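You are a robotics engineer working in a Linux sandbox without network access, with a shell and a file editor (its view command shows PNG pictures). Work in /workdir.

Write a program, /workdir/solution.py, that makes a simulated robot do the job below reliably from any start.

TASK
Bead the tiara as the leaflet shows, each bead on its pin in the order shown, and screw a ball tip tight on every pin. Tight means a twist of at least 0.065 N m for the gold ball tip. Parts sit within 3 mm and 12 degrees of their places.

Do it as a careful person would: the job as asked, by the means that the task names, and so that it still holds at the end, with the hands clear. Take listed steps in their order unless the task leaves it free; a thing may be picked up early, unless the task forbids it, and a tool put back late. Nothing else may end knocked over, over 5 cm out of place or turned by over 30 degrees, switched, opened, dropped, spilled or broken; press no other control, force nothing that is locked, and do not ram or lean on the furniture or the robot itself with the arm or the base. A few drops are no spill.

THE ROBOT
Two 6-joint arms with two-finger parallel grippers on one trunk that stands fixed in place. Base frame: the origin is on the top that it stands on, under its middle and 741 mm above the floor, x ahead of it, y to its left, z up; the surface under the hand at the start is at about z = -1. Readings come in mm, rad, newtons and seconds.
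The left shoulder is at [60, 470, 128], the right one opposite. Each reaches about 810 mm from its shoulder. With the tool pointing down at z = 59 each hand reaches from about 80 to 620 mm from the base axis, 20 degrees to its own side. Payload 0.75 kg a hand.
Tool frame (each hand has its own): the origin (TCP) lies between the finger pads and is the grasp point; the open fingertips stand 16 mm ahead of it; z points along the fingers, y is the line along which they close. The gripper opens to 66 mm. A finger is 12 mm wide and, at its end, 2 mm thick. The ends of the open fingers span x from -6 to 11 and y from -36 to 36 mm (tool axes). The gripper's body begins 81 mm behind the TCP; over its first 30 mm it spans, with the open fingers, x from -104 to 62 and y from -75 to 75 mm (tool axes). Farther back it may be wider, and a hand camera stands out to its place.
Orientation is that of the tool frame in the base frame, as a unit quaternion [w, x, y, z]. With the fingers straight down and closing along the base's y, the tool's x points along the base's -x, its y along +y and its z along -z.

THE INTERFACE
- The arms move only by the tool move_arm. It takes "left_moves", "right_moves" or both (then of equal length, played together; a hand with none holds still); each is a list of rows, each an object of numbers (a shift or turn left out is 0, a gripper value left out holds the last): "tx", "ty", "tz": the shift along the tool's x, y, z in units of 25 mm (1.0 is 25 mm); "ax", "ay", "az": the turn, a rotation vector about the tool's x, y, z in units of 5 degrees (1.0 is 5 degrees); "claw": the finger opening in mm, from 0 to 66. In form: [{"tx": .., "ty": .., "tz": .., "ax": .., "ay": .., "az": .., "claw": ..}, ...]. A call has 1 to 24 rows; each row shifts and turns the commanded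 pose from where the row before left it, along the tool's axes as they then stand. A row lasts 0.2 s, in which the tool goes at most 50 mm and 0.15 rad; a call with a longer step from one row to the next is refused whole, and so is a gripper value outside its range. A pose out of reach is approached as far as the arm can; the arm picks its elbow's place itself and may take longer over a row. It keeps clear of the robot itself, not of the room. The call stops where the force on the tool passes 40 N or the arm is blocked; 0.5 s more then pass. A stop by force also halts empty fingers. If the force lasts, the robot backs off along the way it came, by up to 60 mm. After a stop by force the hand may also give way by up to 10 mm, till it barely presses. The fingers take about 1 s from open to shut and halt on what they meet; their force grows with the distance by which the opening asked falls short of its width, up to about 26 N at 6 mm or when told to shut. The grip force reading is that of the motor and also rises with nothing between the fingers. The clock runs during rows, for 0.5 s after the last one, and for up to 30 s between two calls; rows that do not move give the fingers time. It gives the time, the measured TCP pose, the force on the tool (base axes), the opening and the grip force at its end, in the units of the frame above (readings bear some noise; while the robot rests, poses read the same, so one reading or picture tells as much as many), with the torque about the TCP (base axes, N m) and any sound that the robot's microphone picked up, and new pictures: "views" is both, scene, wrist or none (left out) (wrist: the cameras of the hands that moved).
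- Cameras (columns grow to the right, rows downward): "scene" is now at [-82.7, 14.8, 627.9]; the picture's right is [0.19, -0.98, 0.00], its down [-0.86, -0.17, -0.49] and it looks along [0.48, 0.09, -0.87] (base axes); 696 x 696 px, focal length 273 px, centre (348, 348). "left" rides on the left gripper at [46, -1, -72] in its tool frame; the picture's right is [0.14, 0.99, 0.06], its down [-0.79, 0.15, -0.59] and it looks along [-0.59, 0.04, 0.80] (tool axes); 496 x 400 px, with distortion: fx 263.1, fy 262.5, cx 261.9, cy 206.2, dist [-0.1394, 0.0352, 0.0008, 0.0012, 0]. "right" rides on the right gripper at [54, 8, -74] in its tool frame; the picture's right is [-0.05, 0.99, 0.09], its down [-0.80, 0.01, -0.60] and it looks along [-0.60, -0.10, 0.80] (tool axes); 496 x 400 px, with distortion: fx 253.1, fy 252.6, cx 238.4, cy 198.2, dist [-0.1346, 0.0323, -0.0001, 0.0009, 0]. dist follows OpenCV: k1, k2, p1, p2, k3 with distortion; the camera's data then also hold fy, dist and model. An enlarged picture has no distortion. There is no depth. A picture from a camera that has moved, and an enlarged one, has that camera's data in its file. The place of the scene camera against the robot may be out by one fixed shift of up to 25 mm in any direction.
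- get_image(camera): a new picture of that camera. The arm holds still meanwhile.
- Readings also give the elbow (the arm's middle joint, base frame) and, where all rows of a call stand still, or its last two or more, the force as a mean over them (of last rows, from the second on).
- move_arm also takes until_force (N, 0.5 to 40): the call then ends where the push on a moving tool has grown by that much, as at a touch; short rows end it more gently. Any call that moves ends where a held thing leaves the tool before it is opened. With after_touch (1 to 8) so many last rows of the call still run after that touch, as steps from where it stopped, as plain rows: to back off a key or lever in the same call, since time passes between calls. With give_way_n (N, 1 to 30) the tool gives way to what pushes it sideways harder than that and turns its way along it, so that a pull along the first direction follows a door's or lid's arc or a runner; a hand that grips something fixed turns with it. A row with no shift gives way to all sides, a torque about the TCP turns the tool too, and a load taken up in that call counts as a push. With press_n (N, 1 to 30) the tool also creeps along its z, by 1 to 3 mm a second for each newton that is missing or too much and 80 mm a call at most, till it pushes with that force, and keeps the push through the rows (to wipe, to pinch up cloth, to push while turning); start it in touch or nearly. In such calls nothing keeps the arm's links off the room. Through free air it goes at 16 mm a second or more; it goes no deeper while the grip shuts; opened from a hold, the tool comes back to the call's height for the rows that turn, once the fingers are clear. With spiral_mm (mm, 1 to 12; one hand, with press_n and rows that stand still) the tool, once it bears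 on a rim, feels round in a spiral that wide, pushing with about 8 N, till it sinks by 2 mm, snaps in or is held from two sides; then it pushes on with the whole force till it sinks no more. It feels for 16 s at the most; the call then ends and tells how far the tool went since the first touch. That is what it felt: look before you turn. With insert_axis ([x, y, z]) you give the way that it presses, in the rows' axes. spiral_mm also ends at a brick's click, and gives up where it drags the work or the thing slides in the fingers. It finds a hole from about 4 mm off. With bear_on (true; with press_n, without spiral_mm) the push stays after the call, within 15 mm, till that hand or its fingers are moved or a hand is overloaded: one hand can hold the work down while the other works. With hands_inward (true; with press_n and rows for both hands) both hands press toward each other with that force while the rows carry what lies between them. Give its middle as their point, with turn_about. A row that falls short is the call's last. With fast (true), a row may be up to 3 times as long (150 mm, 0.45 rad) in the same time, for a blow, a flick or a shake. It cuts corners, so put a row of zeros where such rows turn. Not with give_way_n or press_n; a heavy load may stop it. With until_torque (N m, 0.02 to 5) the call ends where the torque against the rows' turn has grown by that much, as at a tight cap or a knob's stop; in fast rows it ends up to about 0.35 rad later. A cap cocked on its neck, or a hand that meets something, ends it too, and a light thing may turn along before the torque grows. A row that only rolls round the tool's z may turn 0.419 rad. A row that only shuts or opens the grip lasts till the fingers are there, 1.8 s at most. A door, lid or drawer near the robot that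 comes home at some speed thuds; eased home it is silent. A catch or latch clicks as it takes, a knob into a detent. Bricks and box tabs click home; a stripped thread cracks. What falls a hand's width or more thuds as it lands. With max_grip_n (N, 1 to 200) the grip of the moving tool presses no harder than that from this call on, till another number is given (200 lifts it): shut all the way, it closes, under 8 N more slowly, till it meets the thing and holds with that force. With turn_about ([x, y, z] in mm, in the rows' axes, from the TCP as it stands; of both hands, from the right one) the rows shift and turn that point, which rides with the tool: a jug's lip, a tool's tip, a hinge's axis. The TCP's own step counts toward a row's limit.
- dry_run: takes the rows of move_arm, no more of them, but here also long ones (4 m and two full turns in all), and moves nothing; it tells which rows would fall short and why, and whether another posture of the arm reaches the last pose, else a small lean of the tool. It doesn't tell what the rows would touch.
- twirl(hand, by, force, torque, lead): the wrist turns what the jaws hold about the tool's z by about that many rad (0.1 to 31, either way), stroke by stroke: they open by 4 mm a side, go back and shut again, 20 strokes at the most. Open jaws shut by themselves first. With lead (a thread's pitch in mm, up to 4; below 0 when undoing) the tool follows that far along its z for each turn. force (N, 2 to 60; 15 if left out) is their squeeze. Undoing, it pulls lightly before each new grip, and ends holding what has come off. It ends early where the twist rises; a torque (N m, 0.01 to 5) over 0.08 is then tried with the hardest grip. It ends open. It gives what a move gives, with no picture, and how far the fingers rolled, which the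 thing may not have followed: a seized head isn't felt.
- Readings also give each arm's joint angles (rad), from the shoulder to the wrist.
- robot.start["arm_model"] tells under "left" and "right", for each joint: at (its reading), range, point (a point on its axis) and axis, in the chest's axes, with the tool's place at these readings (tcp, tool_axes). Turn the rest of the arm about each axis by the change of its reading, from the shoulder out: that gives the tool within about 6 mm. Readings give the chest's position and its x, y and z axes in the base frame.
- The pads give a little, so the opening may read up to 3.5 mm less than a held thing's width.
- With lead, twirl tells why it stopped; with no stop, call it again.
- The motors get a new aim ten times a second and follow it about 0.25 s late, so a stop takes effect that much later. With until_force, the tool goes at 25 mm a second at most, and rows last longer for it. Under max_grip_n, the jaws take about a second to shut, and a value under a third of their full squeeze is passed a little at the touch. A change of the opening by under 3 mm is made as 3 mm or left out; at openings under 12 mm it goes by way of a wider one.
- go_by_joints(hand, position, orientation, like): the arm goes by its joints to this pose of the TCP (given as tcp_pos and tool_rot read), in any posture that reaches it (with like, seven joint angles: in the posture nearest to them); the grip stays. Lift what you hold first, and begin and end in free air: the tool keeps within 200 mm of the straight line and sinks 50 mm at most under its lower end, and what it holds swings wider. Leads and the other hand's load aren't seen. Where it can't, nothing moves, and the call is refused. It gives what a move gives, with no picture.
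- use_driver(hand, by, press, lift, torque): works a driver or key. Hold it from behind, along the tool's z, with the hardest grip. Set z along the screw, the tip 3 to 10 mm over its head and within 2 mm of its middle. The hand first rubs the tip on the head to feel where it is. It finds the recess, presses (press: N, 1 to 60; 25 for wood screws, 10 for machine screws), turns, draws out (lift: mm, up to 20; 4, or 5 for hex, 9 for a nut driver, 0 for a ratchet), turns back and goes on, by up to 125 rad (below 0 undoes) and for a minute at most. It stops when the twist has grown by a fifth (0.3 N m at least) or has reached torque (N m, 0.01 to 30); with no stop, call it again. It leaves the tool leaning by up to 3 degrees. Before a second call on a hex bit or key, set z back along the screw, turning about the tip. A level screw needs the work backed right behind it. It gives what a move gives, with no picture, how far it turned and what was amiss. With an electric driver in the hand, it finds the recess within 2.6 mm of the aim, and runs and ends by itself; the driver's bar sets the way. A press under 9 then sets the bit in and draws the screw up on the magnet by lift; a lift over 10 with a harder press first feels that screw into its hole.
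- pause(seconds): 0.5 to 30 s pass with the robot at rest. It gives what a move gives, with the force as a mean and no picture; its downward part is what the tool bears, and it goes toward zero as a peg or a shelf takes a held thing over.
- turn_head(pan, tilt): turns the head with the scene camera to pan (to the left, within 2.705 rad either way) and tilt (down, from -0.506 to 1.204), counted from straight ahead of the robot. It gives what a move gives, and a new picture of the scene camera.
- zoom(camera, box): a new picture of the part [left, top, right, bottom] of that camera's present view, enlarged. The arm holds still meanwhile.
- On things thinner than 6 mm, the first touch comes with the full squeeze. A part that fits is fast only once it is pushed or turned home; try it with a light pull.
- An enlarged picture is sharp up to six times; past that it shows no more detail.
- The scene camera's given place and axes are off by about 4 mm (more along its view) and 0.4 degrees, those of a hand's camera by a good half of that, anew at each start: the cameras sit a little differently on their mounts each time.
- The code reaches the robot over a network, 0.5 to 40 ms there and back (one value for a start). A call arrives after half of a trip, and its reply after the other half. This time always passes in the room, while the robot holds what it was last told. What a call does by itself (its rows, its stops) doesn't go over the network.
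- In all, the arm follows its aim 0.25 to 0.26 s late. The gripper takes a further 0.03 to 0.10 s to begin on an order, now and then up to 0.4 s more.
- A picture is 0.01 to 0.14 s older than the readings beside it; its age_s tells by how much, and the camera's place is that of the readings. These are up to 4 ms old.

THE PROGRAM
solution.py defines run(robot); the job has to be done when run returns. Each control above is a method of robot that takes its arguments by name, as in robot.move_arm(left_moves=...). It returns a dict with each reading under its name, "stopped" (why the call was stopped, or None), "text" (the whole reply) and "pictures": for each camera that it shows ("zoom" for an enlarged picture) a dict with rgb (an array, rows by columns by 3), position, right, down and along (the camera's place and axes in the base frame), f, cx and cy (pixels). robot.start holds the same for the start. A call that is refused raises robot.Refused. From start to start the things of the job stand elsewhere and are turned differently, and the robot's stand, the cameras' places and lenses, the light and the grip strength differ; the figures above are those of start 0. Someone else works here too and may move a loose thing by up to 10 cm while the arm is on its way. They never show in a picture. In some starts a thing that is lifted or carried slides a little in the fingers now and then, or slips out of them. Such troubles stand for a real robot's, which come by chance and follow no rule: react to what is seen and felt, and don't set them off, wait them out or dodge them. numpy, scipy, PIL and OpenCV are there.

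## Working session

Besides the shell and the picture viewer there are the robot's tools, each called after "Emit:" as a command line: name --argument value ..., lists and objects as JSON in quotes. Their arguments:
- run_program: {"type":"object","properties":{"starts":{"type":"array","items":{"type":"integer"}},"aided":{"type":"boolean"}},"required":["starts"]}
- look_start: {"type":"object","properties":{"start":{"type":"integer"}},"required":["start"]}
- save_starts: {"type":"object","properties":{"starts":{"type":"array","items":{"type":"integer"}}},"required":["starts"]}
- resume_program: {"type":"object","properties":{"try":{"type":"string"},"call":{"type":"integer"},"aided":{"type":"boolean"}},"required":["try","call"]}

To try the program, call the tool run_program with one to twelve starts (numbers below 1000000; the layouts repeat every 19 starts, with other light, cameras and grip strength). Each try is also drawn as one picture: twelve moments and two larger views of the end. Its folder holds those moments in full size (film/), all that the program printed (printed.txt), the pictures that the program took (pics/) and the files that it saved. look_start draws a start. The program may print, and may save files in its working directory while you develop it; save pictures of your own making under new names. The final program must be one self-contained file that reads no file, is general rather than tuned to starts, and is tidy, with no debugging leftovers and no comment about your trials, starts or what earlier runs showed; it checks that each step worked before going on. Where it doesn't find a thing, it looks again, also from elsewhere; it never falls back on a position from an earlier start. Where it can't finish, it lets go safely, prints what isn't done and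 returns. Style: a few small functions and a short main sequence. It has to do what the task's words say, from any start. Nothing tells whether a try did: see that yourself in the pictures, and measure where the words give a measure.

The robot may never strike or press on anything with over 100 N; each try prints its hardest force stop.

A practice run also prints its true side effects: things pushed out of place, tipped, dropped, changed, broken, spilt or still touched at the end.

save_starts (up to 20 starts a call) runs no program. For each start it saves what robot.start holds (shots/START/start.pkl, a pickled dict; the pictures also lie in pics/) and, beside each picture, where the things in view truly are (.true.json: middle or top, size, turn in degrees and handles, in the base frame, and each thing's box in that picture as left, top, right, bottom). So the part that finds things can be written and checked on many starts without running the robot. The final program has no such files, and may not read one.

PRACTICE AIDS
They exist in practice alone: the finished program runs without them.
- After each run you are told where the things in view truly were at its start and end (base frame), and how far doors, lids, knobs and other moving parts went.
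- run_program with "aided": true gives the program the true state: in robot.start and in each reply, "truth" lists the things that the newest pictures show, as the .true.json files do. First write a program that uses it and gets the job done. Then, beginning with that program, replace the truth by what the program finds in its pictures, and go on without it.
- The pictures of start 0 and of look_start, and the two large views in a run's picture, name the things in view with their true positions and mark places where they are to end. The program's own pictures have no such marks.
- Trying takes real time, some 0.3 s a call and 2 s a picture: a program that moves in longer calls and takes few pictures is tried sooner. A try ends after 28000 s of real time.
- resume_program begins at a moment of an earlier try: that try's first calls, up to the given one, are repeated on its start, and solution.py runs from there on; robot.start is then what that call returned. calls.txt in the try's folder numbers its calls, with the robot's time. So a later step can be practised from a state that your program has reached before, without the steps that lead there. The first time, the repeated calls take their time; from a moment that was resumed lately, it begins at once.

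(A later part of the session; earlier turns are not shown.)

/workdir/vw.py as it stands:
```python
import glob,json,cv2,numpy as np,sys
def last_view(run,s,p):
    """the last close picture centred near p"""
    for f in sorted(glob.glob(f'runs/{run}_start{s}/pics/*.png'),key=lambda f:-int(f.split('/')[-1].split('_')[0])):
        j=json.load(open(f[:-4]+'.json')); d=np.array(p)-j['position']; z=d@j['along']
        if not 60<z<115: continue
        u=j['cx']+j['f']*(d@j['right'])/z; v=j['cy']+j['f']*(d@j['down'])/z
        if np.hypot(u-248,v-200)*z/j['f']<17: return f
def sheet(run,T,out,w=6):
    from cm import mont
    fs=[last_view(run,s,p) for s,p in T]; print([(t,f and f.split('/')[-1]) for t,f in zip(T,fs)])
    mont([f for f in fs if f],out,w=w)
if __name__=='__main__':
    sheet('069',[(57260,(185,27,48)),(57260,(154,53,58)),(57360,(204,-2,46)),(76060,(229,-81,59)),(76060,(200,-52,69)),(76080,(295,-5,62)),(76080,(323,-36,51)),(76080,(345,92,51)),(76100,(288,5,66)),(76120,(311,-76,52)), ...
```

Emit:
run_program --starts '[114020,114040,114060,114100,114120,114140,114180,114220,114260,114280,114320,114340]'

```text
start 114020: the program ran to its end; ended at 1463 s after 962 calls; force stops 0; side effects: none; picture: runs/073_start114020/film.png
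truly, at the start (base frame, mm): large purple bead middle [165.0, -76.0, 0.0], turned 35.0 degrees; red bead middle [339.0, -224.0, -1.0], turned 33.0 degrees; long blue bead middle [336.0, 237.0, 8.0], turned 61.0 degrees; red bead middle [174.0, 24.0, -1.0], turned 167.0 degrees; white bead middle [361.0, 179.0, 8.0], turned 135.0 degrees; red bead middle [373.0, -147.0, 9.0], turned 104.0 degrees; white bead middle [264.0, 381.0, -3.0], turned -177.0 degrees; long blue bead middle [191.0, 216.0, 8.0], turned -5.0 degrees; long blue bead middle [220.0, -70.0, 8.0], turned -90.0 degrees; gold ball tip middle [247.0, 236.0, 9.0], turned -25.0 degrees; gold ball tip middle [190.0, -215.0, -3.0], turned -40.0 degrees; gold ball tip middle [426.0, 33.0, -2.0], turned 114.0 degrees; gold ball tip middle [224.0, 73.0, 9.0], turned -95.0 degrees; yellow bead middle [302.0, -126.0, 8.0], turned -84.0 degrees; tiara band middle [300.0, 101.0, 45.0], turned -84.0 degrees; tiara leaflet middle [575.0, 127.0, 123.0], turned -82.0 degrees
truly, at the end (base frame, mm): large purple bead middle [248.0, 99.0, 29.0], turned 139.0 degrees; white bead middle [248.0, 99.0, 44.0], turned 89.0 degrees; long blue bead middle [287.0, 162.0, 29.0], turned -83.0 degrees; white bead middle [261.0, 63.0, 41.0], turned 1.0 degrees; red bead middle [249.0, 99.0, 58.0], turned 63.0 degrees; white bead middle [258.0, 136.0, 41.0], turned -16.0 degrees; long blue bead middle [249.0, 99.0, 75.0], turned -150.0 degrees; gold ball tip middle [258.0, 136.0, 55.0], turned -125.0 degrees; gold ball tip middle [286.0, 161.0, 45.0], turned -2.0 degrees; gold ball tip middle [292.0, 40.0, 45.0], turned 167.0 degrees; gold ball tip middle [248.0, 99.0, 91.0], turned -103.0 degrees; green bead middle [195.0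, 316.0, 9.0], turned -84.0 degrees; tiara band middle [298.0, 101.0, 45.0], turned -87.0 degrees; tiara bead board middle [291.0, 99.0, 2.0], turned -84.0 degrees; yellow bead middle [301.0, -127.0, 8.0], turned -84.0 degrees
The tiara is finished.

start 114040: the program ran to its end; ended at 1492 s after 933 calls; force stops 0; side effects: none; picture: runs/073_start114040/film.png
truly, at the start (base frame, mm): large purple bead middle [62.0, -97.0, 9.0], turned -174.0 degrees; white bead middle [27.0, 117.0, 6.0], turned -127.0 degrees; red bead middle [72.0, -165.0, 8.0], turned 4.0 degrees; long blue bead middle [147.0, -4.0, 18.0], turned -27.0 degrees; red bead middle [247.0, 85.0, 19.0], turned 115.0 degrees; white bead middle [349.0, 230.0, 17.0], turned 153.0 degrees; red bead middle [159.0, -296.0, 8.0], turned 158.0 degrees; white bead middle [266.0, 314.0, 6.0], turned 136.0 degrees; long blue bead middle [353.0, 148.0, 18.0], turned 43.0 degrees; long blue bead middle [218.0, -156.0, 18.0], turned 1.0 degrees; gold ball tip middle [185.0, -111.0, 18.0], turned 33.0 degrees; gold ball tip middle [89.0, 23.0, 7.0], turned -13.0 degrees; gold ball tip middle [298.0, 171.0, 18.0], turned 84.0 degrees; gold ball tip middle [341.0, -107.0, 6.0], turned 97.0 degrees; gold ball tip middle [195.0, 254.0, 18.0], turned -68.0 degrees; tiara band middle [230.0, -10.0, 57.0], turned -96.0 degrees
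truly, at the end (base frame, mm): large purple bead middle [177.0, -6.0, 39.0], turned 121.0 degrees; white bead middle [185.0, -44.0, 52.0], turned 56.0 degrees; red bead middle [178.0, -6.0, 70.0], turned -98.0 degrees; long blue bead middle [177.0, -5.0, 87.0], turned -45.0 degrees; red bead middle [192.0, 32.0, 38.0], turned 88.0 degrees; white bead middle [177.0, -6.0, 55.0], turned 110.0 degrees; red bead middle [186.0, -45.0, 38.0], turned -4.0 degrees; white bead middle [192.0, 32.0, 52.0], turned 113.0 degrees; long blue bead middle [226.0, 54.0, 39.0], turned 70.0 degrees; long blue bead middle [214.0, -73.0, 39.0], turned -61.0 degrees; gold ball tip middle [177.0, -6.0, 105.0], turned -19.0 degrees; gold ball tip middle [214.0, -73.0, 56.0], turned 162.0 degrees; gold ball tip middle [225.0, 54.0, 56.0], turned -43.0 degrees; gold ball tip middle [185.0, -45.0, 67.0], turned 82.0 degrees; gold ball tip middle [192.0, 31.0, 67.0], turned 155.0 degrees; green bead middle [171.0, 235.0, 19.0], turned -96.0 degrees
The tiara is finished.

start 114060: the program ran to its end; ended at 1443 s after 970 calls; force stops 0; side effects: none; picture: runs/073_start114060/film.png
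truly, at the start (base frame, mm): large purple bead middle [109.0, -334.0, 10.0], turned 14.0 degrees; white bead middle [317.0, -268.0, 18.0], turned 68.0 degrees; red bead middle [260.0, 246.0, 20.0], turned 150.0 degrees; long blue bead middle [78.0, 129.0, 7.0], turned -127.0 degrees; red bead middle [69.0, -159.0, 8.0], turned -1.0 degrees; white bead middle [345.0, -127.0, 18.0], turned 99.0 degrees; red bead middle [291.0, 238.0, 20.0], turned -155.0 degrees; white bead middle [242.0, -245.0, 18.0], turned -111.0 degrees; long blue bead middle [128.0, -164.0, 18.0], turned 131.0 degrees; long blue bead middle [199.0, 257.0, 18.0], turned 11.0 degrees; gold ball tip middle [189.0, 82.0, 19.0], turned 53.0 degrees; gold ball tip middle [102.0, -221.0, 19.0], turned 138.0 degrees; gold ball tip middle [338.0, 203.0, 19.0], turned 50.0 degrees; gold ball tip middle [73.0, -269.0, 8.0], turned -80.0 degrees; gold ball tip middle [246.0, 202.0, 19.0], turned 164.0 degrees; yellow bead middle [208.0, -267.0, 18.0], turned -93.0 degrees
truly, at the end (base frame, mm): large purple bead middle [192.0, -13.0, 41.0], turned 96.0 degrees; white bead middle [209.0, 26.0, 55.0], turned 96.0 degrees; red bead middle [208.0, 26.0, 39.0], turned 40.0 degrees; long blue bead middle [191.0, -12.0, 91.0], turned -22.0 degrees; white bead middle [191.0, -13.0, 58.0], turned 178.0 degrees; red bead middle [191.0, -13.0, 73.0], turned 177.0 degrees; long blue bead middle [243.0, 47.0, 41.0], turned 106.0 degrees; gold ball tip middle [191.0, -13.0, 109.0], turned -65.0 degrees; gold ball tip middle [228.0, -84.0, 59.0], turned 50.0 degrees; gold ball tip middle [244.0, 48.0, 59.0], turned -42.0 degrees; gold ball tip middle [199.0, -54.0, 69.0], turned 178.0 degrees; gold ball tip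 middle [208.0, 25.0, 69.0], turned -44.0 degrees; green bead middle [174.0, 231.0, 20.0], turned -93.0 degrees; yellow bead middle [207.0, -265.0, 18.0], turned -93.0 degrees; tiara band middle [245.0, -19.0, 59.0], turned -97.0 degrees; tiara bead board middle [237.0, -20.0, 12.0], turned -93.0 degrees
The tiara is finished.

start 114100: the program ran to its end; ended at 1280 s after 865 calls; force stops 0; side effects: none; picture: runs/073_start114100/film.png
truly, at the start (base frame, mm): large purple bead middle [352.0, -242.0, 16.0], turned -153.0 degrees; white bead middle [170.0, 36.0, 1.0], turned -155.0 degrees; red bead middle [281.0, -195.0, 15.0], turned -60.0 degrees; long blue bead middle [211.0, -92.0, 13.0], turned 152.0 degrees; red bead middle [326.0, 313.0, 15.0], turned -124.0 degrees; white bead middle [203.0, -18.0, 13.0], turned 77.0 degrees; red bead middle [142.0, 145.0, 3.0], turned 24.0 degrees; white bead middle [371.0, 298.0, 13.0], turned 49.0 degrees; long blue bead middle [341.0, -82.0, 13.0], turned -126.0 degrees; long blue bead middle [375.0, 241.0, 13.0], turned 135.0 degrees; gold ball tip middle [237.0, 211.0, 14.0], turned -129.0 degrees; gold ball tip middle [425.0, -216.0, 14.0], turned -105.0 degrees; gold ball tip middle [188.0, -54.0, 2.0], turned -78.0 degrees; gold ball tip middle [181.0, 141.0, 14.0], turned -27.0 degrees; gold ball tip middle [267.0, -62.0, 14.0], turned 150.0 degrees; yellow bead middle [332.0, -205.0, 13.0], turned -83.0 degrees
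truly, at the end (base frame, mm): large purple bead middle [269.0, 48.0, 36.0], turned 176.0 degrees; white bead middle [269.0, 48.0, 54.0], turned -58.0 degrees; red bead middle [284.0, 8.0, 35.0], turned -3.0 degrees; long blue bead middle [269.0, 48.0, 88.0], turned -54.0 degrees; red bead middle [280.0, 89.0, 35.0], turned -168.0 degrees; white bead middle [285.0, 8.0, 50.0], turned 137.0 degrees; red bead middle [269.0, 48.0, 69.0], turned -49.0 degrees; white bead middle [279.0, 88.0, 50.0], turned -23.0 degrees; long blue bead middle [319.0, -17.0, 36.0], turned -34.0 degrees; long blue bead middle [311.0, 118.0, 36.0], turned 119.0 degrees; gold ball tip middle [279.0, 89.0, 66.0], turned -100.0 degrees; gold ball tip middle [284.0, 8.0, 66.0], turned 91.0 degrees; gold ball tip middle [269.0, 48.0, 106.0], turned 47.0 degrees; gold ball tip middle [311.0, 118.0, 55.0], turned 170.0 degrees; gold ball tip middle [319.0, -17.0, 55.0], turned -2.0 degrees; green bead middle [206.0, 290.0, 15.0], turned -83.0 degrees
The tiara is finished.

start 114120: the program ran to its end; ended at 1402 s after 907 calls; force stops 0; side effects: none; picture: runs/073_start114120/film.png
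truly, at the start (base frame, mm): large purple bead middle [163.0, 71.0, 4.0], turned -83.0 degrees; white bead middle [434.0, 203.0, 12.0], turned -115.0 degrees; red bead middle [176.0, -134.0, 2.0], turned -147.0 degrees; long blue bead middle [317.0, 255.0, 12.0], turned -157.0 degrees; red bead middle [205.0, -238.0, 13.0], turned 2.0 degrees; white bead middle [315.0, 85.0, 12.0], turned -177.0 degrees; red bead middle [200.0, 269.0, 13.0], turned 94.0 degrees; white bead middle [415.0, 28.0, 12.0], turned 68.0 degrees; long blue bead middle [438.0, -56.0, 12.0], turned 148.0 degrees; long blue bead middle [220.0, -92.0, 12.0], turned 163.0 degrees; gold ball tip middle [297.0, 132.0, 13.0], turned -1.0 degrees; gold ball tip middle [380.0, -249.0, 13.0], turned 156.0 degrees; gold ball tip middle [365.0, 88.0, 13.0], turned 10.0 degrees; gold ball tip middle [253.0, -301.0, 13.0], turned -137.0 degrees; gold ball tip middle [196.0, 9.0, 13.0], turned 73.0 degrees; tiara band middle [325.0, -11.0, 52.0], turned -90.0 degrees
truly, at the end (base frame, mm): large purple bead middle [270.0, -7.0, 34.0], turned -130.0 degrees; white bead middle [285.0, 33.0, 48.0], turned -78.0 degrees; red bead middle [270.0, -7.0, 66.0], turned 119.0 degrees; long blue bead middle [318.0, 57.0, 34.0], turned 66.0 degrees; white bead middle [270.0, -7.0, 51.0], turned 180.0 degrees; red bead middle [285.0, 32.0, 33.0], turned 13.0 degrees; white bead middle [280.0, -46.0, 48.0], turned 5.0 degrees; long blue bead middle [270.0, -7.0, 84.0], turned 26.0 degrees; gold ball tip middle [284.0, 33.0, 63.0], turned 162.0 degrees; gold ball tip middle [310.0, -74.0, 52.0], turned 138.0 degrees; gold ball tip middle [318.0, 57.0, 52.0], turned 4.0 degrees; gold ball tip middle [280.0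, -46.0, 63.0], turned 143.0 degrees; gold ball tip middle [270.0, -6.0, 102.0], turned 46.0 degrees; green bead middle [238.0, 234.0, 13.0], turned -90.0 degrees; yellow bead middle [300.0, -255.0, 12.0], turned -90.0 degrees; tiara band middle [324.0, -9.0, 52.0], turned -93.0 degrees
The tiara is finished.

start 114140: the program ran to its end; ended at 1286 s after 838 calls; force stops 0; side effects: none; picture: runs/073_start114140/film.png
truly, at the start (base frame, mm): large purple bead middle [182.0, 174.0, 10.0], turned -50.0 degrees; white bead middle [304.0, 219.0, 7.0], turned 25.0 degrees; red bead middle [86.0, 156.0, -2.0], turned 174.0 degrees; long blue bead middle [123.0, -19.0, 7.0], turned -68.0 degrees; red bead middle [305.0, -222.0, 8.0], turned 36.0 degrees; white bead middle [16.0, 97.0, -3.0], turned 42.0 degrees; red bead middle [81.0, -124.0, -2.0], turned -100.0 degrees; white bead middle [321.0, 272.0, 7.0], turned 10.0 degrees; long blue bead middle [335.0, 134.0, -3.0], turned 68.0 degrees; long blue bead middle [285.0, 245.0, 7.0], turned -31.0 degrees; gold ball tip middle [322.0, -90.0, 8.0], turned -22.0 degrees; gold ball tip middle [169.0, -262.0, -2.0], turned -89.0 degrees; gold ball tip middle [181.0, -74.0, 8.0], turned 30.0 degrees; gold ball tip middle [254.0, -243.0, -2.0], turned 115.0 degrees; gold ball tip middle [288.0, 178.0, 8.0], turned 75.0 degrees; tiara leaflet middle [465.0, 18.0, 123.0], turned -86.0 degrees
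truly, at the end (base frame, mm): large purple bead middle [172.0, 35.0, 27.0], turned -77.0 degrees; white bead middle [172.0, 35.0, 42.0], turned 70.0 degrees; red bead middle [184.0, 70.0, 26.0], turned 74.0 degrees; red bead middle [181.0, -2.0, 26.0], turned 86.0 degrees; white bead middle [181.0, -1.0, 39.0], turned -139.0 degrees; red bead middle [172.0, 35.0, 56.0], turned 153.0 degrees; white bead middle [184.0, 70.0, 39.0], turned -20.0 degrees; long blue bead middle [172.0, 35.0, 72.0], turned -141.0 degrees; long blue bead middle [214.0, 91.0, 27.0], turned 125.0 degrees; gold ball tip middle [171.0, 35.0, 88.0], turned -75.0 degrees; gold ball tip middle [181.0, -1.0, 53.0], turned 120.0 degrees; gold ball tip middle [213.0, 92.0, 43.0], turned 32.0 degrees; gold ball tip middle [209.0, -26.0, 43.0], turned 67.0 degrees; gold ball tip middle [184.0, 70.0, 53.0], turned -161.0 degrees; green bead middle [139.0, 249.0, 8.0], turned -89.0 degrees; yellow bead middle [203.0, -188.0, 7.0], turned -89.0 degrees
The tiara is finished.

start 114180: the program ran to its end; ended at 1436 s after 947 calls; force stops 0; side effects: none; picture: runs/073_start114180/film.png
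truly, at the start (base frame, mm): large purple bead middle [158.0, -33.0, 15.0], turned 158.0 degrees; white bead middle [342.0, 71.0, 12.0], turned -37.0 degrees; red bead middle [344.0, -186.0, 13.0], turned -175.0 degrees; long blue bead middle [144.0, -167.0, 12.0], turned 173.0 degrees; red bead middle [275.0, 46.0, 13.0], turned -91.0 degrees; white bead middle [365.0, -122.0, 12.0], turned 41.0 degrees; red bead middle [273.0, -321.0, 13.0], turned -84.0 degrees; white bead middle [308.0, 37.0, 12.0], turned -63.0 degrees; long blue bead middle [336.0, -307.0, 12.0], turned 124.0 degrees; long blue bead middle [395.0, 81.0, 12.0], turned -154.0 degrees; gold ball tip middle [280.0, -163.0, 13.0], turned 28.0 degrees; gold ball tip middle [298.0, -261.0, 13.0], turned -137.0 degrees; gold ball tip middle [197.0, -37.0, 13.0], turned 10.0 degrees; gold ball tip middle [319.0, 88.0, 13.0], turned -127.0 degrees; gold ball tip middle [136.0, 143.0, 2.0], turned -62.0 degrees; tiara band middle [278.0, -67.0, 52.0], turned -93.0 degrees
truly, at the end (base frame, mm): large purple bead middle [224.0, -59.0, 34.0], turned -145.0 degrees; white bead middle [240.0, -21.0, 48.0], turned -143.0 degrees; red bead middle [225.0, -59.0, 66.0], turned -131.0 degrees; long blue bead middle [225.0, -59.0, 84.0], turned -46.0 degrees; red bead middle [239.0, -22.0, 33.0], turned -178.0 degrees; white bead middle [231.0, -99.0, 48.0], turned 51.0 degrees; red bead middle [231.0, -99.0, 33.0], turned 36.0 degrees; white bead middle [225.0, -59.0, 51.0], turned -35.0 degrees; long blue bead middle [260.0, -129.0, 34.0], turned 107.0 degrees; long blue bead middle [273.0, 0.0, 34.0], turned 14.0 degrees; gold ball tip middle [261.0, -128.0, 52.0], turned -100.0 degrees; gold ball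 tip middle [232.0, -99.0, 62.0], turned 93.0 degrees; gold ball tip middle [224.0, -59.0, 101.0], turned -101.0 degrees; gold ball tip middle [240.0, -22.0, 62.0], turned 33.0 degrees; gold ball tip middle [274.0, 1.0, 52.0], turned 167.0 degrees; yellow bead middle [240.0, -305.0, 12.0], turned -93.0 degrees
The tiara is finished.

start 114220: the program ran to its end; ended at 1591 s after 1026 calls; force stops 0; side effects: none; picture: runs/073_start114220/film.png
truly, at the start (base frame, mm): large purple bead middle [195.0, 159.0, 17.0], turned -164.0 degrees; white bead middle [98.0, 52.0, 3.0], turned 34.0 degrees; red bead middle [110.0, 123.0, 5.0], turned 111.0 degrees; long blue bead middle [157.0, 66.0, 14.0], turned -68.0 degrees; red bead middle [94.0, -146.0, 4.0], turned -42.0 degrees; white bead middle [340.0, 95.0, 14.0], turned 150.0 degrees; red bead middle [209.0, -292.0, 4.0], turned 167.0 degrees; white bead middle [223.0, 207.0, 14.0], turned -167.0 degrees; long blue bead middle [117.0, -96.0, 3.0], turned -50.0 degrees; long blue bead middle [100.0, 140.0, 3.0], turned -172.0 degrees; gold ball tip middle [288.0, 188.0, 15.0], turned -59.0 degrees; gold ball tip middle [207.0, -221.0, 15.0], turned 100.0 degrees; gold ball tip middle [155.0, -76.0, 15.0], turned 48.0 degrees; gold ball tip middle [109.0, -235.0, 4.0], turned -75.0 degrees; gold ball tip middle [160.0, 150.0, 15.0], turned 158.0 degrees; tiara band middle [266.0, 9.0, 52.0], turned -88.0 degrees
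truly, at the end (base frame, mm): large purple bead middle [213.0, 11.0, 35.0], turned 85.0 degrees; white bead middle [223.0, -27.0, 48.0], turned -53.0 degrees; long blue bead middle [213.0, 11.0, 82.0], turned 101.0 degrees; red bead middle [213.0, 11.0, 65.0], turned -47.0 degrees; white bead middle [213.0, 11.0, 51.0], turned -171.0 degrees; red bead middle [223.0, -27.0, 34.0], turned -171.0 degrees; white bead middle [224.0, 48.0, 48.0], turned 88.0 degrees; gold ball tip middle [225.0, 48.0, 62.0], turned 18.0 degrees; gold ball tip middle [223.0, -26.0, 62.0], turned 17.0 degrees; gold ball tip middle [213.0, 11.0, 99.0], turned 26.0 degrees; gold ball tip middle [253.0, -51.0, 52.0], turned -105.0 degrees; gold ball tip middle [255.0, 72.0, 52.0], turned 121.0 degrees; green bead middle [175.0, 237.0, 15.0], turned -88.0 degrees; yellow bead middle [249.0, -221.0, 14.0], turned -88.0 degrees; tiara band middle [263.0, 11.0, 52.0], turned -91.0 degrees; tiara bead board middle [256.0, 10.0, 8.0], turned -88.0 degrees
The tiara is finished.

start 114260: the program ran to its end; ended at 1552 s after 946 calls; force stops 0; side effects: none; picture: runs/073_start114260/film.png
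truly, at the start (base frame, mm): large purple bead middle [159.0, 233.0, 12.0], turned 23.0 degrees; white bead middle [67.0, 196.0, 9.0], turned 158.0 degrees; red bead middle [124.0, 181.0, 11.0], turned -102.0 degrees; long blue bead middle [129.0, 29.0, 10.0], turned 52.0 degrees; red bead middle [96.0, 61.0, 11.0], turned -36.0 degrees; white bead middle [269.0, -179.0, 9.0], turned -100.0 degrees; red bead middle [239.0, -123.0, 11.0], turned 21.0 degrees; white bead middle [247.0, 204.0, 9.0], turned 177.0 degrees; long blue bead middle [47.0, 240.0, -1.0], turned -134.0 degrees; long blue bead middle [219.0, 403.0, -2.0], turned 46.0 degrees; gold ball tip middle [336.0, 366.0, -1.0], turned -90.0 degrees; gold ball tip middle [307.0, -67.0, 10.0], turned 147.0 degrees; gold ball tip middle [45.0, 289.0, -1.0], turned -103.0 degrees; gold ball tip middle [116.0, -167.0, 10.0], turned 138.0 degrees; tiara leaflet middle [432.0, 77.0, 124.0], turned -88.0 degrees; green bead middle [103.0, 321.0, 11.0], turned -87.0 degrees
truly, at the end (base frame, mm): large purple bead middle [145.0, 94.0, 31.0], turned 11.0 degrees; white bead middle [145.0, 94.0, 47.0], turned 173.0 degrees; red bead middle [157.0, 131.0, 30.0], turned 177.0 degrees; red bead middle [145.0, 94.0, 62.0], turned 57.0 degrees; white bead middle [157.0, 131.0, 44.0], turned 112.0 degrees; long blue bead middle [145.0, 94.0, 79.0], turned 123.0 degrees; long blue bead middle [188.0, 157.0, 31.0], turned -78.0 degrees; gold ball tip middle [188.0, 156.0, 48.0], turned 37.0 degrees; gold ball tip middle [187.0, 30.0, 48.0], turned -11.0 degrees; gold ball tip middle [145.0, 94.0, 96.0], turned -82.0 degrees; gold ball tip middle [156.0, 56.0, 58.0], turned 24.0 degrees; gold ball tip middle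 [157.0, 131.0, 58.0], turned -21.0 degrees; green bead middle [103.0, 322.0, 11.0], turned -87.0 degrees; tiara band middle [196.0, 93.0, 48.0], turned -91.0 degrees; yellow bead middle [185.0, -143.0, 9.0], turned -87.0 degrees; tiara bead board middle [189.0, 92.0, 4.0], turned -87.0 degrees
The tiara is finished.

start 114280: the program ran to its end; ended at 1364 s after 906 calls; force stops 0; side effects: none; picture: runs/073_start114280/film.png
truly, at the start (base frame, mm): large purple bead middle [207.0, -60.0, 12.0], turned -32.0 degrees; white bead middle [146.0, 61.0, -3.0], turned 140.0 degrees; red bead middle [151.0, -217.0, -1.0], turned 160.0 degrees; long blue bead middle [304.0, 46.0, 9.0], turned -90.0 degrees; red bead middle [309.0, -185.0, 10.0], turned 8.0 degrees; white bead middle [148.0, -170.0, -3.0], turned -5.0 degrees; red bead middle [258.0, -252.0, 10.0], turned -79.0 degrees; white bead middle [233.0, -357.0, 9.0], turned -96.0 degrees; long blue bead middle [259.0, 18.0, 9.0], turned -117.0 degrees; long blue bead middle [166.0, -49.0, 9.0], turned 121.0 degrees; gold ball tip middle [262.0, -208.0, 10.0], turned -180.0 degrees; gold ball tip middle [127.0, -255.0, -2.0], turned 158.0 degrees; gold ball tip middle [426.0, 168.0, -3.0], turned 86.0 degrees; gold ball tip middle [399.0, 82.0, 10.0], turned 112.0 degrees; gold ball tip middle [186.0, 200.0, 10.0], turned -5.0 degrees; tiara band middle [299.0, -67.0, 50.0], turned -89.0 degrees
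truly, at the end (base frame, mm): large purple bead middle [242.0, -65.0, 32.0], turned -130.0 degrees; red bead middle [243.0, -65.0, 64.0], turned 63.0 degrees; long blue bead middle [291.0, 0.0, 32.0], turned 47.0 degrees; red bead middle [256.0, -24.0, 30.0], turned -174.0 degrees; white bead middle [243.0, -65.0, 49.0], turned -101.0 degrees; red bead middle [253.0, -105.0, 30.0], turned 50.0 degrees; white bead middle [254.0, -106.0, 46.0], turned -62.0 degrees; long blue bead middle [243.0, -65.0, 82.0], turned 123.0 degrees; long blue bead middle [286.0, -133.0, 32.0], turned 46.0 degrees; gold ball tip middle [254.0, -105.0, 61.0], turned -2.0 degrees; gold ball tip middle [286.0, -133.0, 50.0], turned 0.0 degrees; gold ball tip middle [290.0, 0.0, 50.0], turned 37.0 degrees; gold ball tip middle [243.0, -65.0, 101.0], turned -112.0 degrees; gold ball tip middle [257.0, -25.0, 61.0], turned 46.0 degrees; yellow bead middle [280.0, -316.0, 9.0], turned -89.0 degrees; green bead middle [204.0, 178.0, 10.0], turned -89.0 degrees
The tiara is finished.

start 114320: the program ran to its end; ended at 1285 s after 882 calls; force stops 0; side effects: none; picture: runs/073_start114320/film.png
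truly, at the start (base frame, mm): large purple bead middle [144.0, 102.0, 7.0], turned -9.0 degrees; white bead middle [375.0, -273.0, 15.0], turned 119.0 degrees; red bead middle [383.0, 121.0, 16.0], turned -57.0 degrees; long blue bead middle [400.0, 215.0, 15.0], turned -175.0 degrees; red bead middle [205.0, -283.0, 16.0], turned -116.0 degrees; white bead middle [412.0, 165.0, 15.0], turned 161.0 degrees; red bead middle [152.0, -157.0, 6.0], turned 51.0 degrees; white bead middle [389.0, -183.0, 15.0], turned 85.0 degrees; long blue bead middle [404.0, -93.0, 15.0], turned -177.0 degrees; long blue bead middle [206.0, -116.0, 15.0], turned 106.0 degrees; gold ball tip middle [222.0, -7.0, 16.0], turned -57.0 degrees; gold ball tip middle [208.0, 16.0, 16.0], turned 46.0 degrees; gold ball tip middle [270.0, 207.0, 16.0], turned -50.0 degrees; gold ball tip middle [316.0, -252.0, 16.0], turned 104.0 degrees; gold ball tip middle [195.0, -193.0, 16.0], turned -75.0 degrees; green bead middle [224.0, 194.0, 16.0], turned -90.0 degrees
truly, at the end (base frame, mm): large purple bead middle [254.0, -29.0, 36.0], turned -104.0 degrees; white bead middle [263.0, -66.0, 49.0], turned -147.0 degrees; red bead middle [268.0, 8.0, 35.0], turned -134.0 degrees; long blue bead middle [300.0, 29.0, 36.0], turned -55.0 degrees; red bead middle [263.0, -66.0, 35.0], turned -59.0 degrees; white bead middle [267.0, 7.0, 49.0], turned 97.0 degrees; red bead middle [254.0, -29.0, 66.0], turned -28.0 degrees; white bead middle [254.0, -29.0, 52.0], turned 121.0 degrees; long blue bead middle [254.0, -29.0, 82.0], turned 0.0 degrees; gold ball tip middle [254.0, -29.0, 99.0], turned 14.0 degrees; gold ball tip middle [299.0, 30.0, 53.0], turned -19.0 degrees; gold ball tip middle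 [268.0, 7.0, 62.0], turned 67.0 degrees; gold ball tip middle [264.0, -66.0, 62.0], turned 49.0 degrees; green bead middle [224.0, 194.0, 16.0], turned -90.0 degrees; yellow bead middle [283.0, -260.0, 15.0], turned -90.0 degrees; tiara band middle [304.0, -32.0, 53.0], turned -93.0 degrees
The tiara is finished.

start 114340: the program ran to its end; ended at 1314 s after 876 calls; force stops 0; side effects: none; picture: runs/073_start114340/film.png
truly, at the start (base frame, mm): large purple bead middle [237.0, -307.0, 18.0], turned 19.0 degrees; white bead middle [212.0, 197.0, 14.0], turned -161.0 degrees; red bead middle [285.0, 76.0, 16.0], turned 153.0 degrees; long blue bead middle [404.0, -101.0, 15.0], turned -168.0 degrees; red bead middle [395.0, 240.0, 16.0], turned -55.0 degrees; white bead middle [197.0, -88.0, 14.0], turned 36.0 degrees; red bead middle [378.0, 81.0, 16.0], turned 176.0 degrees; white bead middle [451.0, 209.0, 14.0], turned -172.0 degrees; long blue bead middle [240.0, -38.0, 15.0], turned -141.0 degrees; long blue bead middle [368.0, 196.0, 15.0], turned 122.0 degrees; gold ball tip middle [188.0, 50.0, 16.0], turned -121.0 degrees; gold ball tip middle [352.0, 126.0, 16.0], turned 23.0 degrees; gold ball tip middle [314.0, 245.0, 16.0], turned 93.0 degrees; gold ball tip middle [245.0, -114.0, 16.0], turned -5.0 degrees; gold ball tip middle [283.0, 266.0, 16.0], turned 81.0 degrees; tiara band middle [318.0, -33.0, 57.0], turned -95.0 degrees
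truly, at the end (base frame, mm): large purple bead middle [261.0, -24.0, 38.0], turned 52.0 degrees; white bead middle [262.0, -24.0, 55.0], turned -118.0 degrees; red bead middle [267.0, -66.0, 36.0], turned 147.0 degrees; long blue bead middle [297.0, -98.0, 38.0], turned 13.0 degrees; red bead middle [280.0, 16.0, 36.0], turned 150.0 degrees; red bead middle [262.0, -24.0, 71.0], turned 148.0 degrees; white bead middle [279.0, 16.0, 52.0], turned 121.0 degrees; long blue bead middle [262.0, -24.0, 90.0], turned 57.0 degrees; long blue bead middle [316.0, 37.0, 38.0], turned 51.0 degrees; gold ball tip middle [297.0, -97.0, 57.0], turned -42.0 degrees; gold ball tip middle [261.0, -24.0, 108.0], turned -156.0 degrees; gold ball tip middle [316.0, 38.0, 57.0], turned -58.0 degrees; gold ball tip middle [268.0, -66.0, 67.0], turned 139.0 degrees; gold ball tip middle [279.0, 16.0, 67.0], turned 66.0 degrees; yellow bead middle [271.0, -284.0, 14.0], turned -95.0 degrees; green bead middle [248.0, 228.0, 16.0], turned -95.0 degrees
The tiara is finished.
```

```bash
cd /workdir && cmp solution.py runs/073_start114020/solution.py && echo same && python3 - <<'E'
from vw import sheet
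sheet('073',[(114020,(261,63,55)),(114020,(258,136,55)),(114020,(292,40,45)),(114060,(228,-84,59)),(114060,(199,-54,69)),(114120,(310,-74,52)),(114120,(280,-46,63)),(114140,(209,-26,43)),(114220,(225,48,62)),(114220,(253,-51,52)),(114220,(255,72,52)),(114260,(187,30,48)),(114260,(156,56,58)),(114280,(257,-25,61)),(114320,(293,-92,53)),(114340,(268,-66,67))],'pics/a.png',w=4)
E
```

```text
same
[((114020, (261, 63, 55)), '720_zoom.png'), ((114020, (258, 136, 55)), '552_zoom.png'), ((114020, (292, 40, 45)), '840_zoom.png'), ((114060, (228, -84, 59)), '848_zoom.png'), ((114060, (199, -54, 69)), '762_zoom.png'), ((114120, (310, -74, 52)), '788_zoom.png'), ((114120, (280, -46, 63)), '701_zoom.png'), ((114140, (209, -26, 43)), '732_zoom.png'), ((114220, (225, 48, 62)), '664_zoom.png'), ((114220, (253, -51, 52)), '899_zoom.png'), ((114220, (255, 72, 52)), '989_zoom.png'), ((114260, (187, 30, 48)), '791_zoom.png'), ((114260, (156, 56, 58)), '706_zoom.png'), ((114280, (257, -25, 61)), '530_zoom.png'), ((114320, (293, -92, 53)), '744_zoom.png'), ((114340, (268, -66, 67)), '667_zoom.png')]
```

View /workdir/pics/a.png

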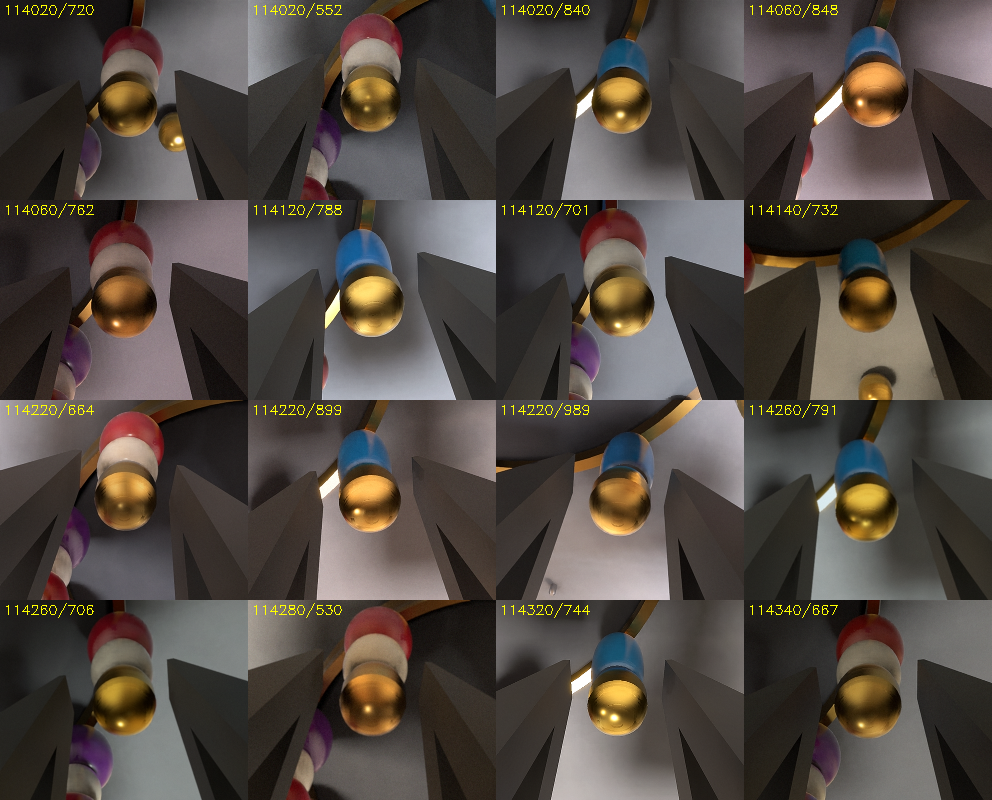

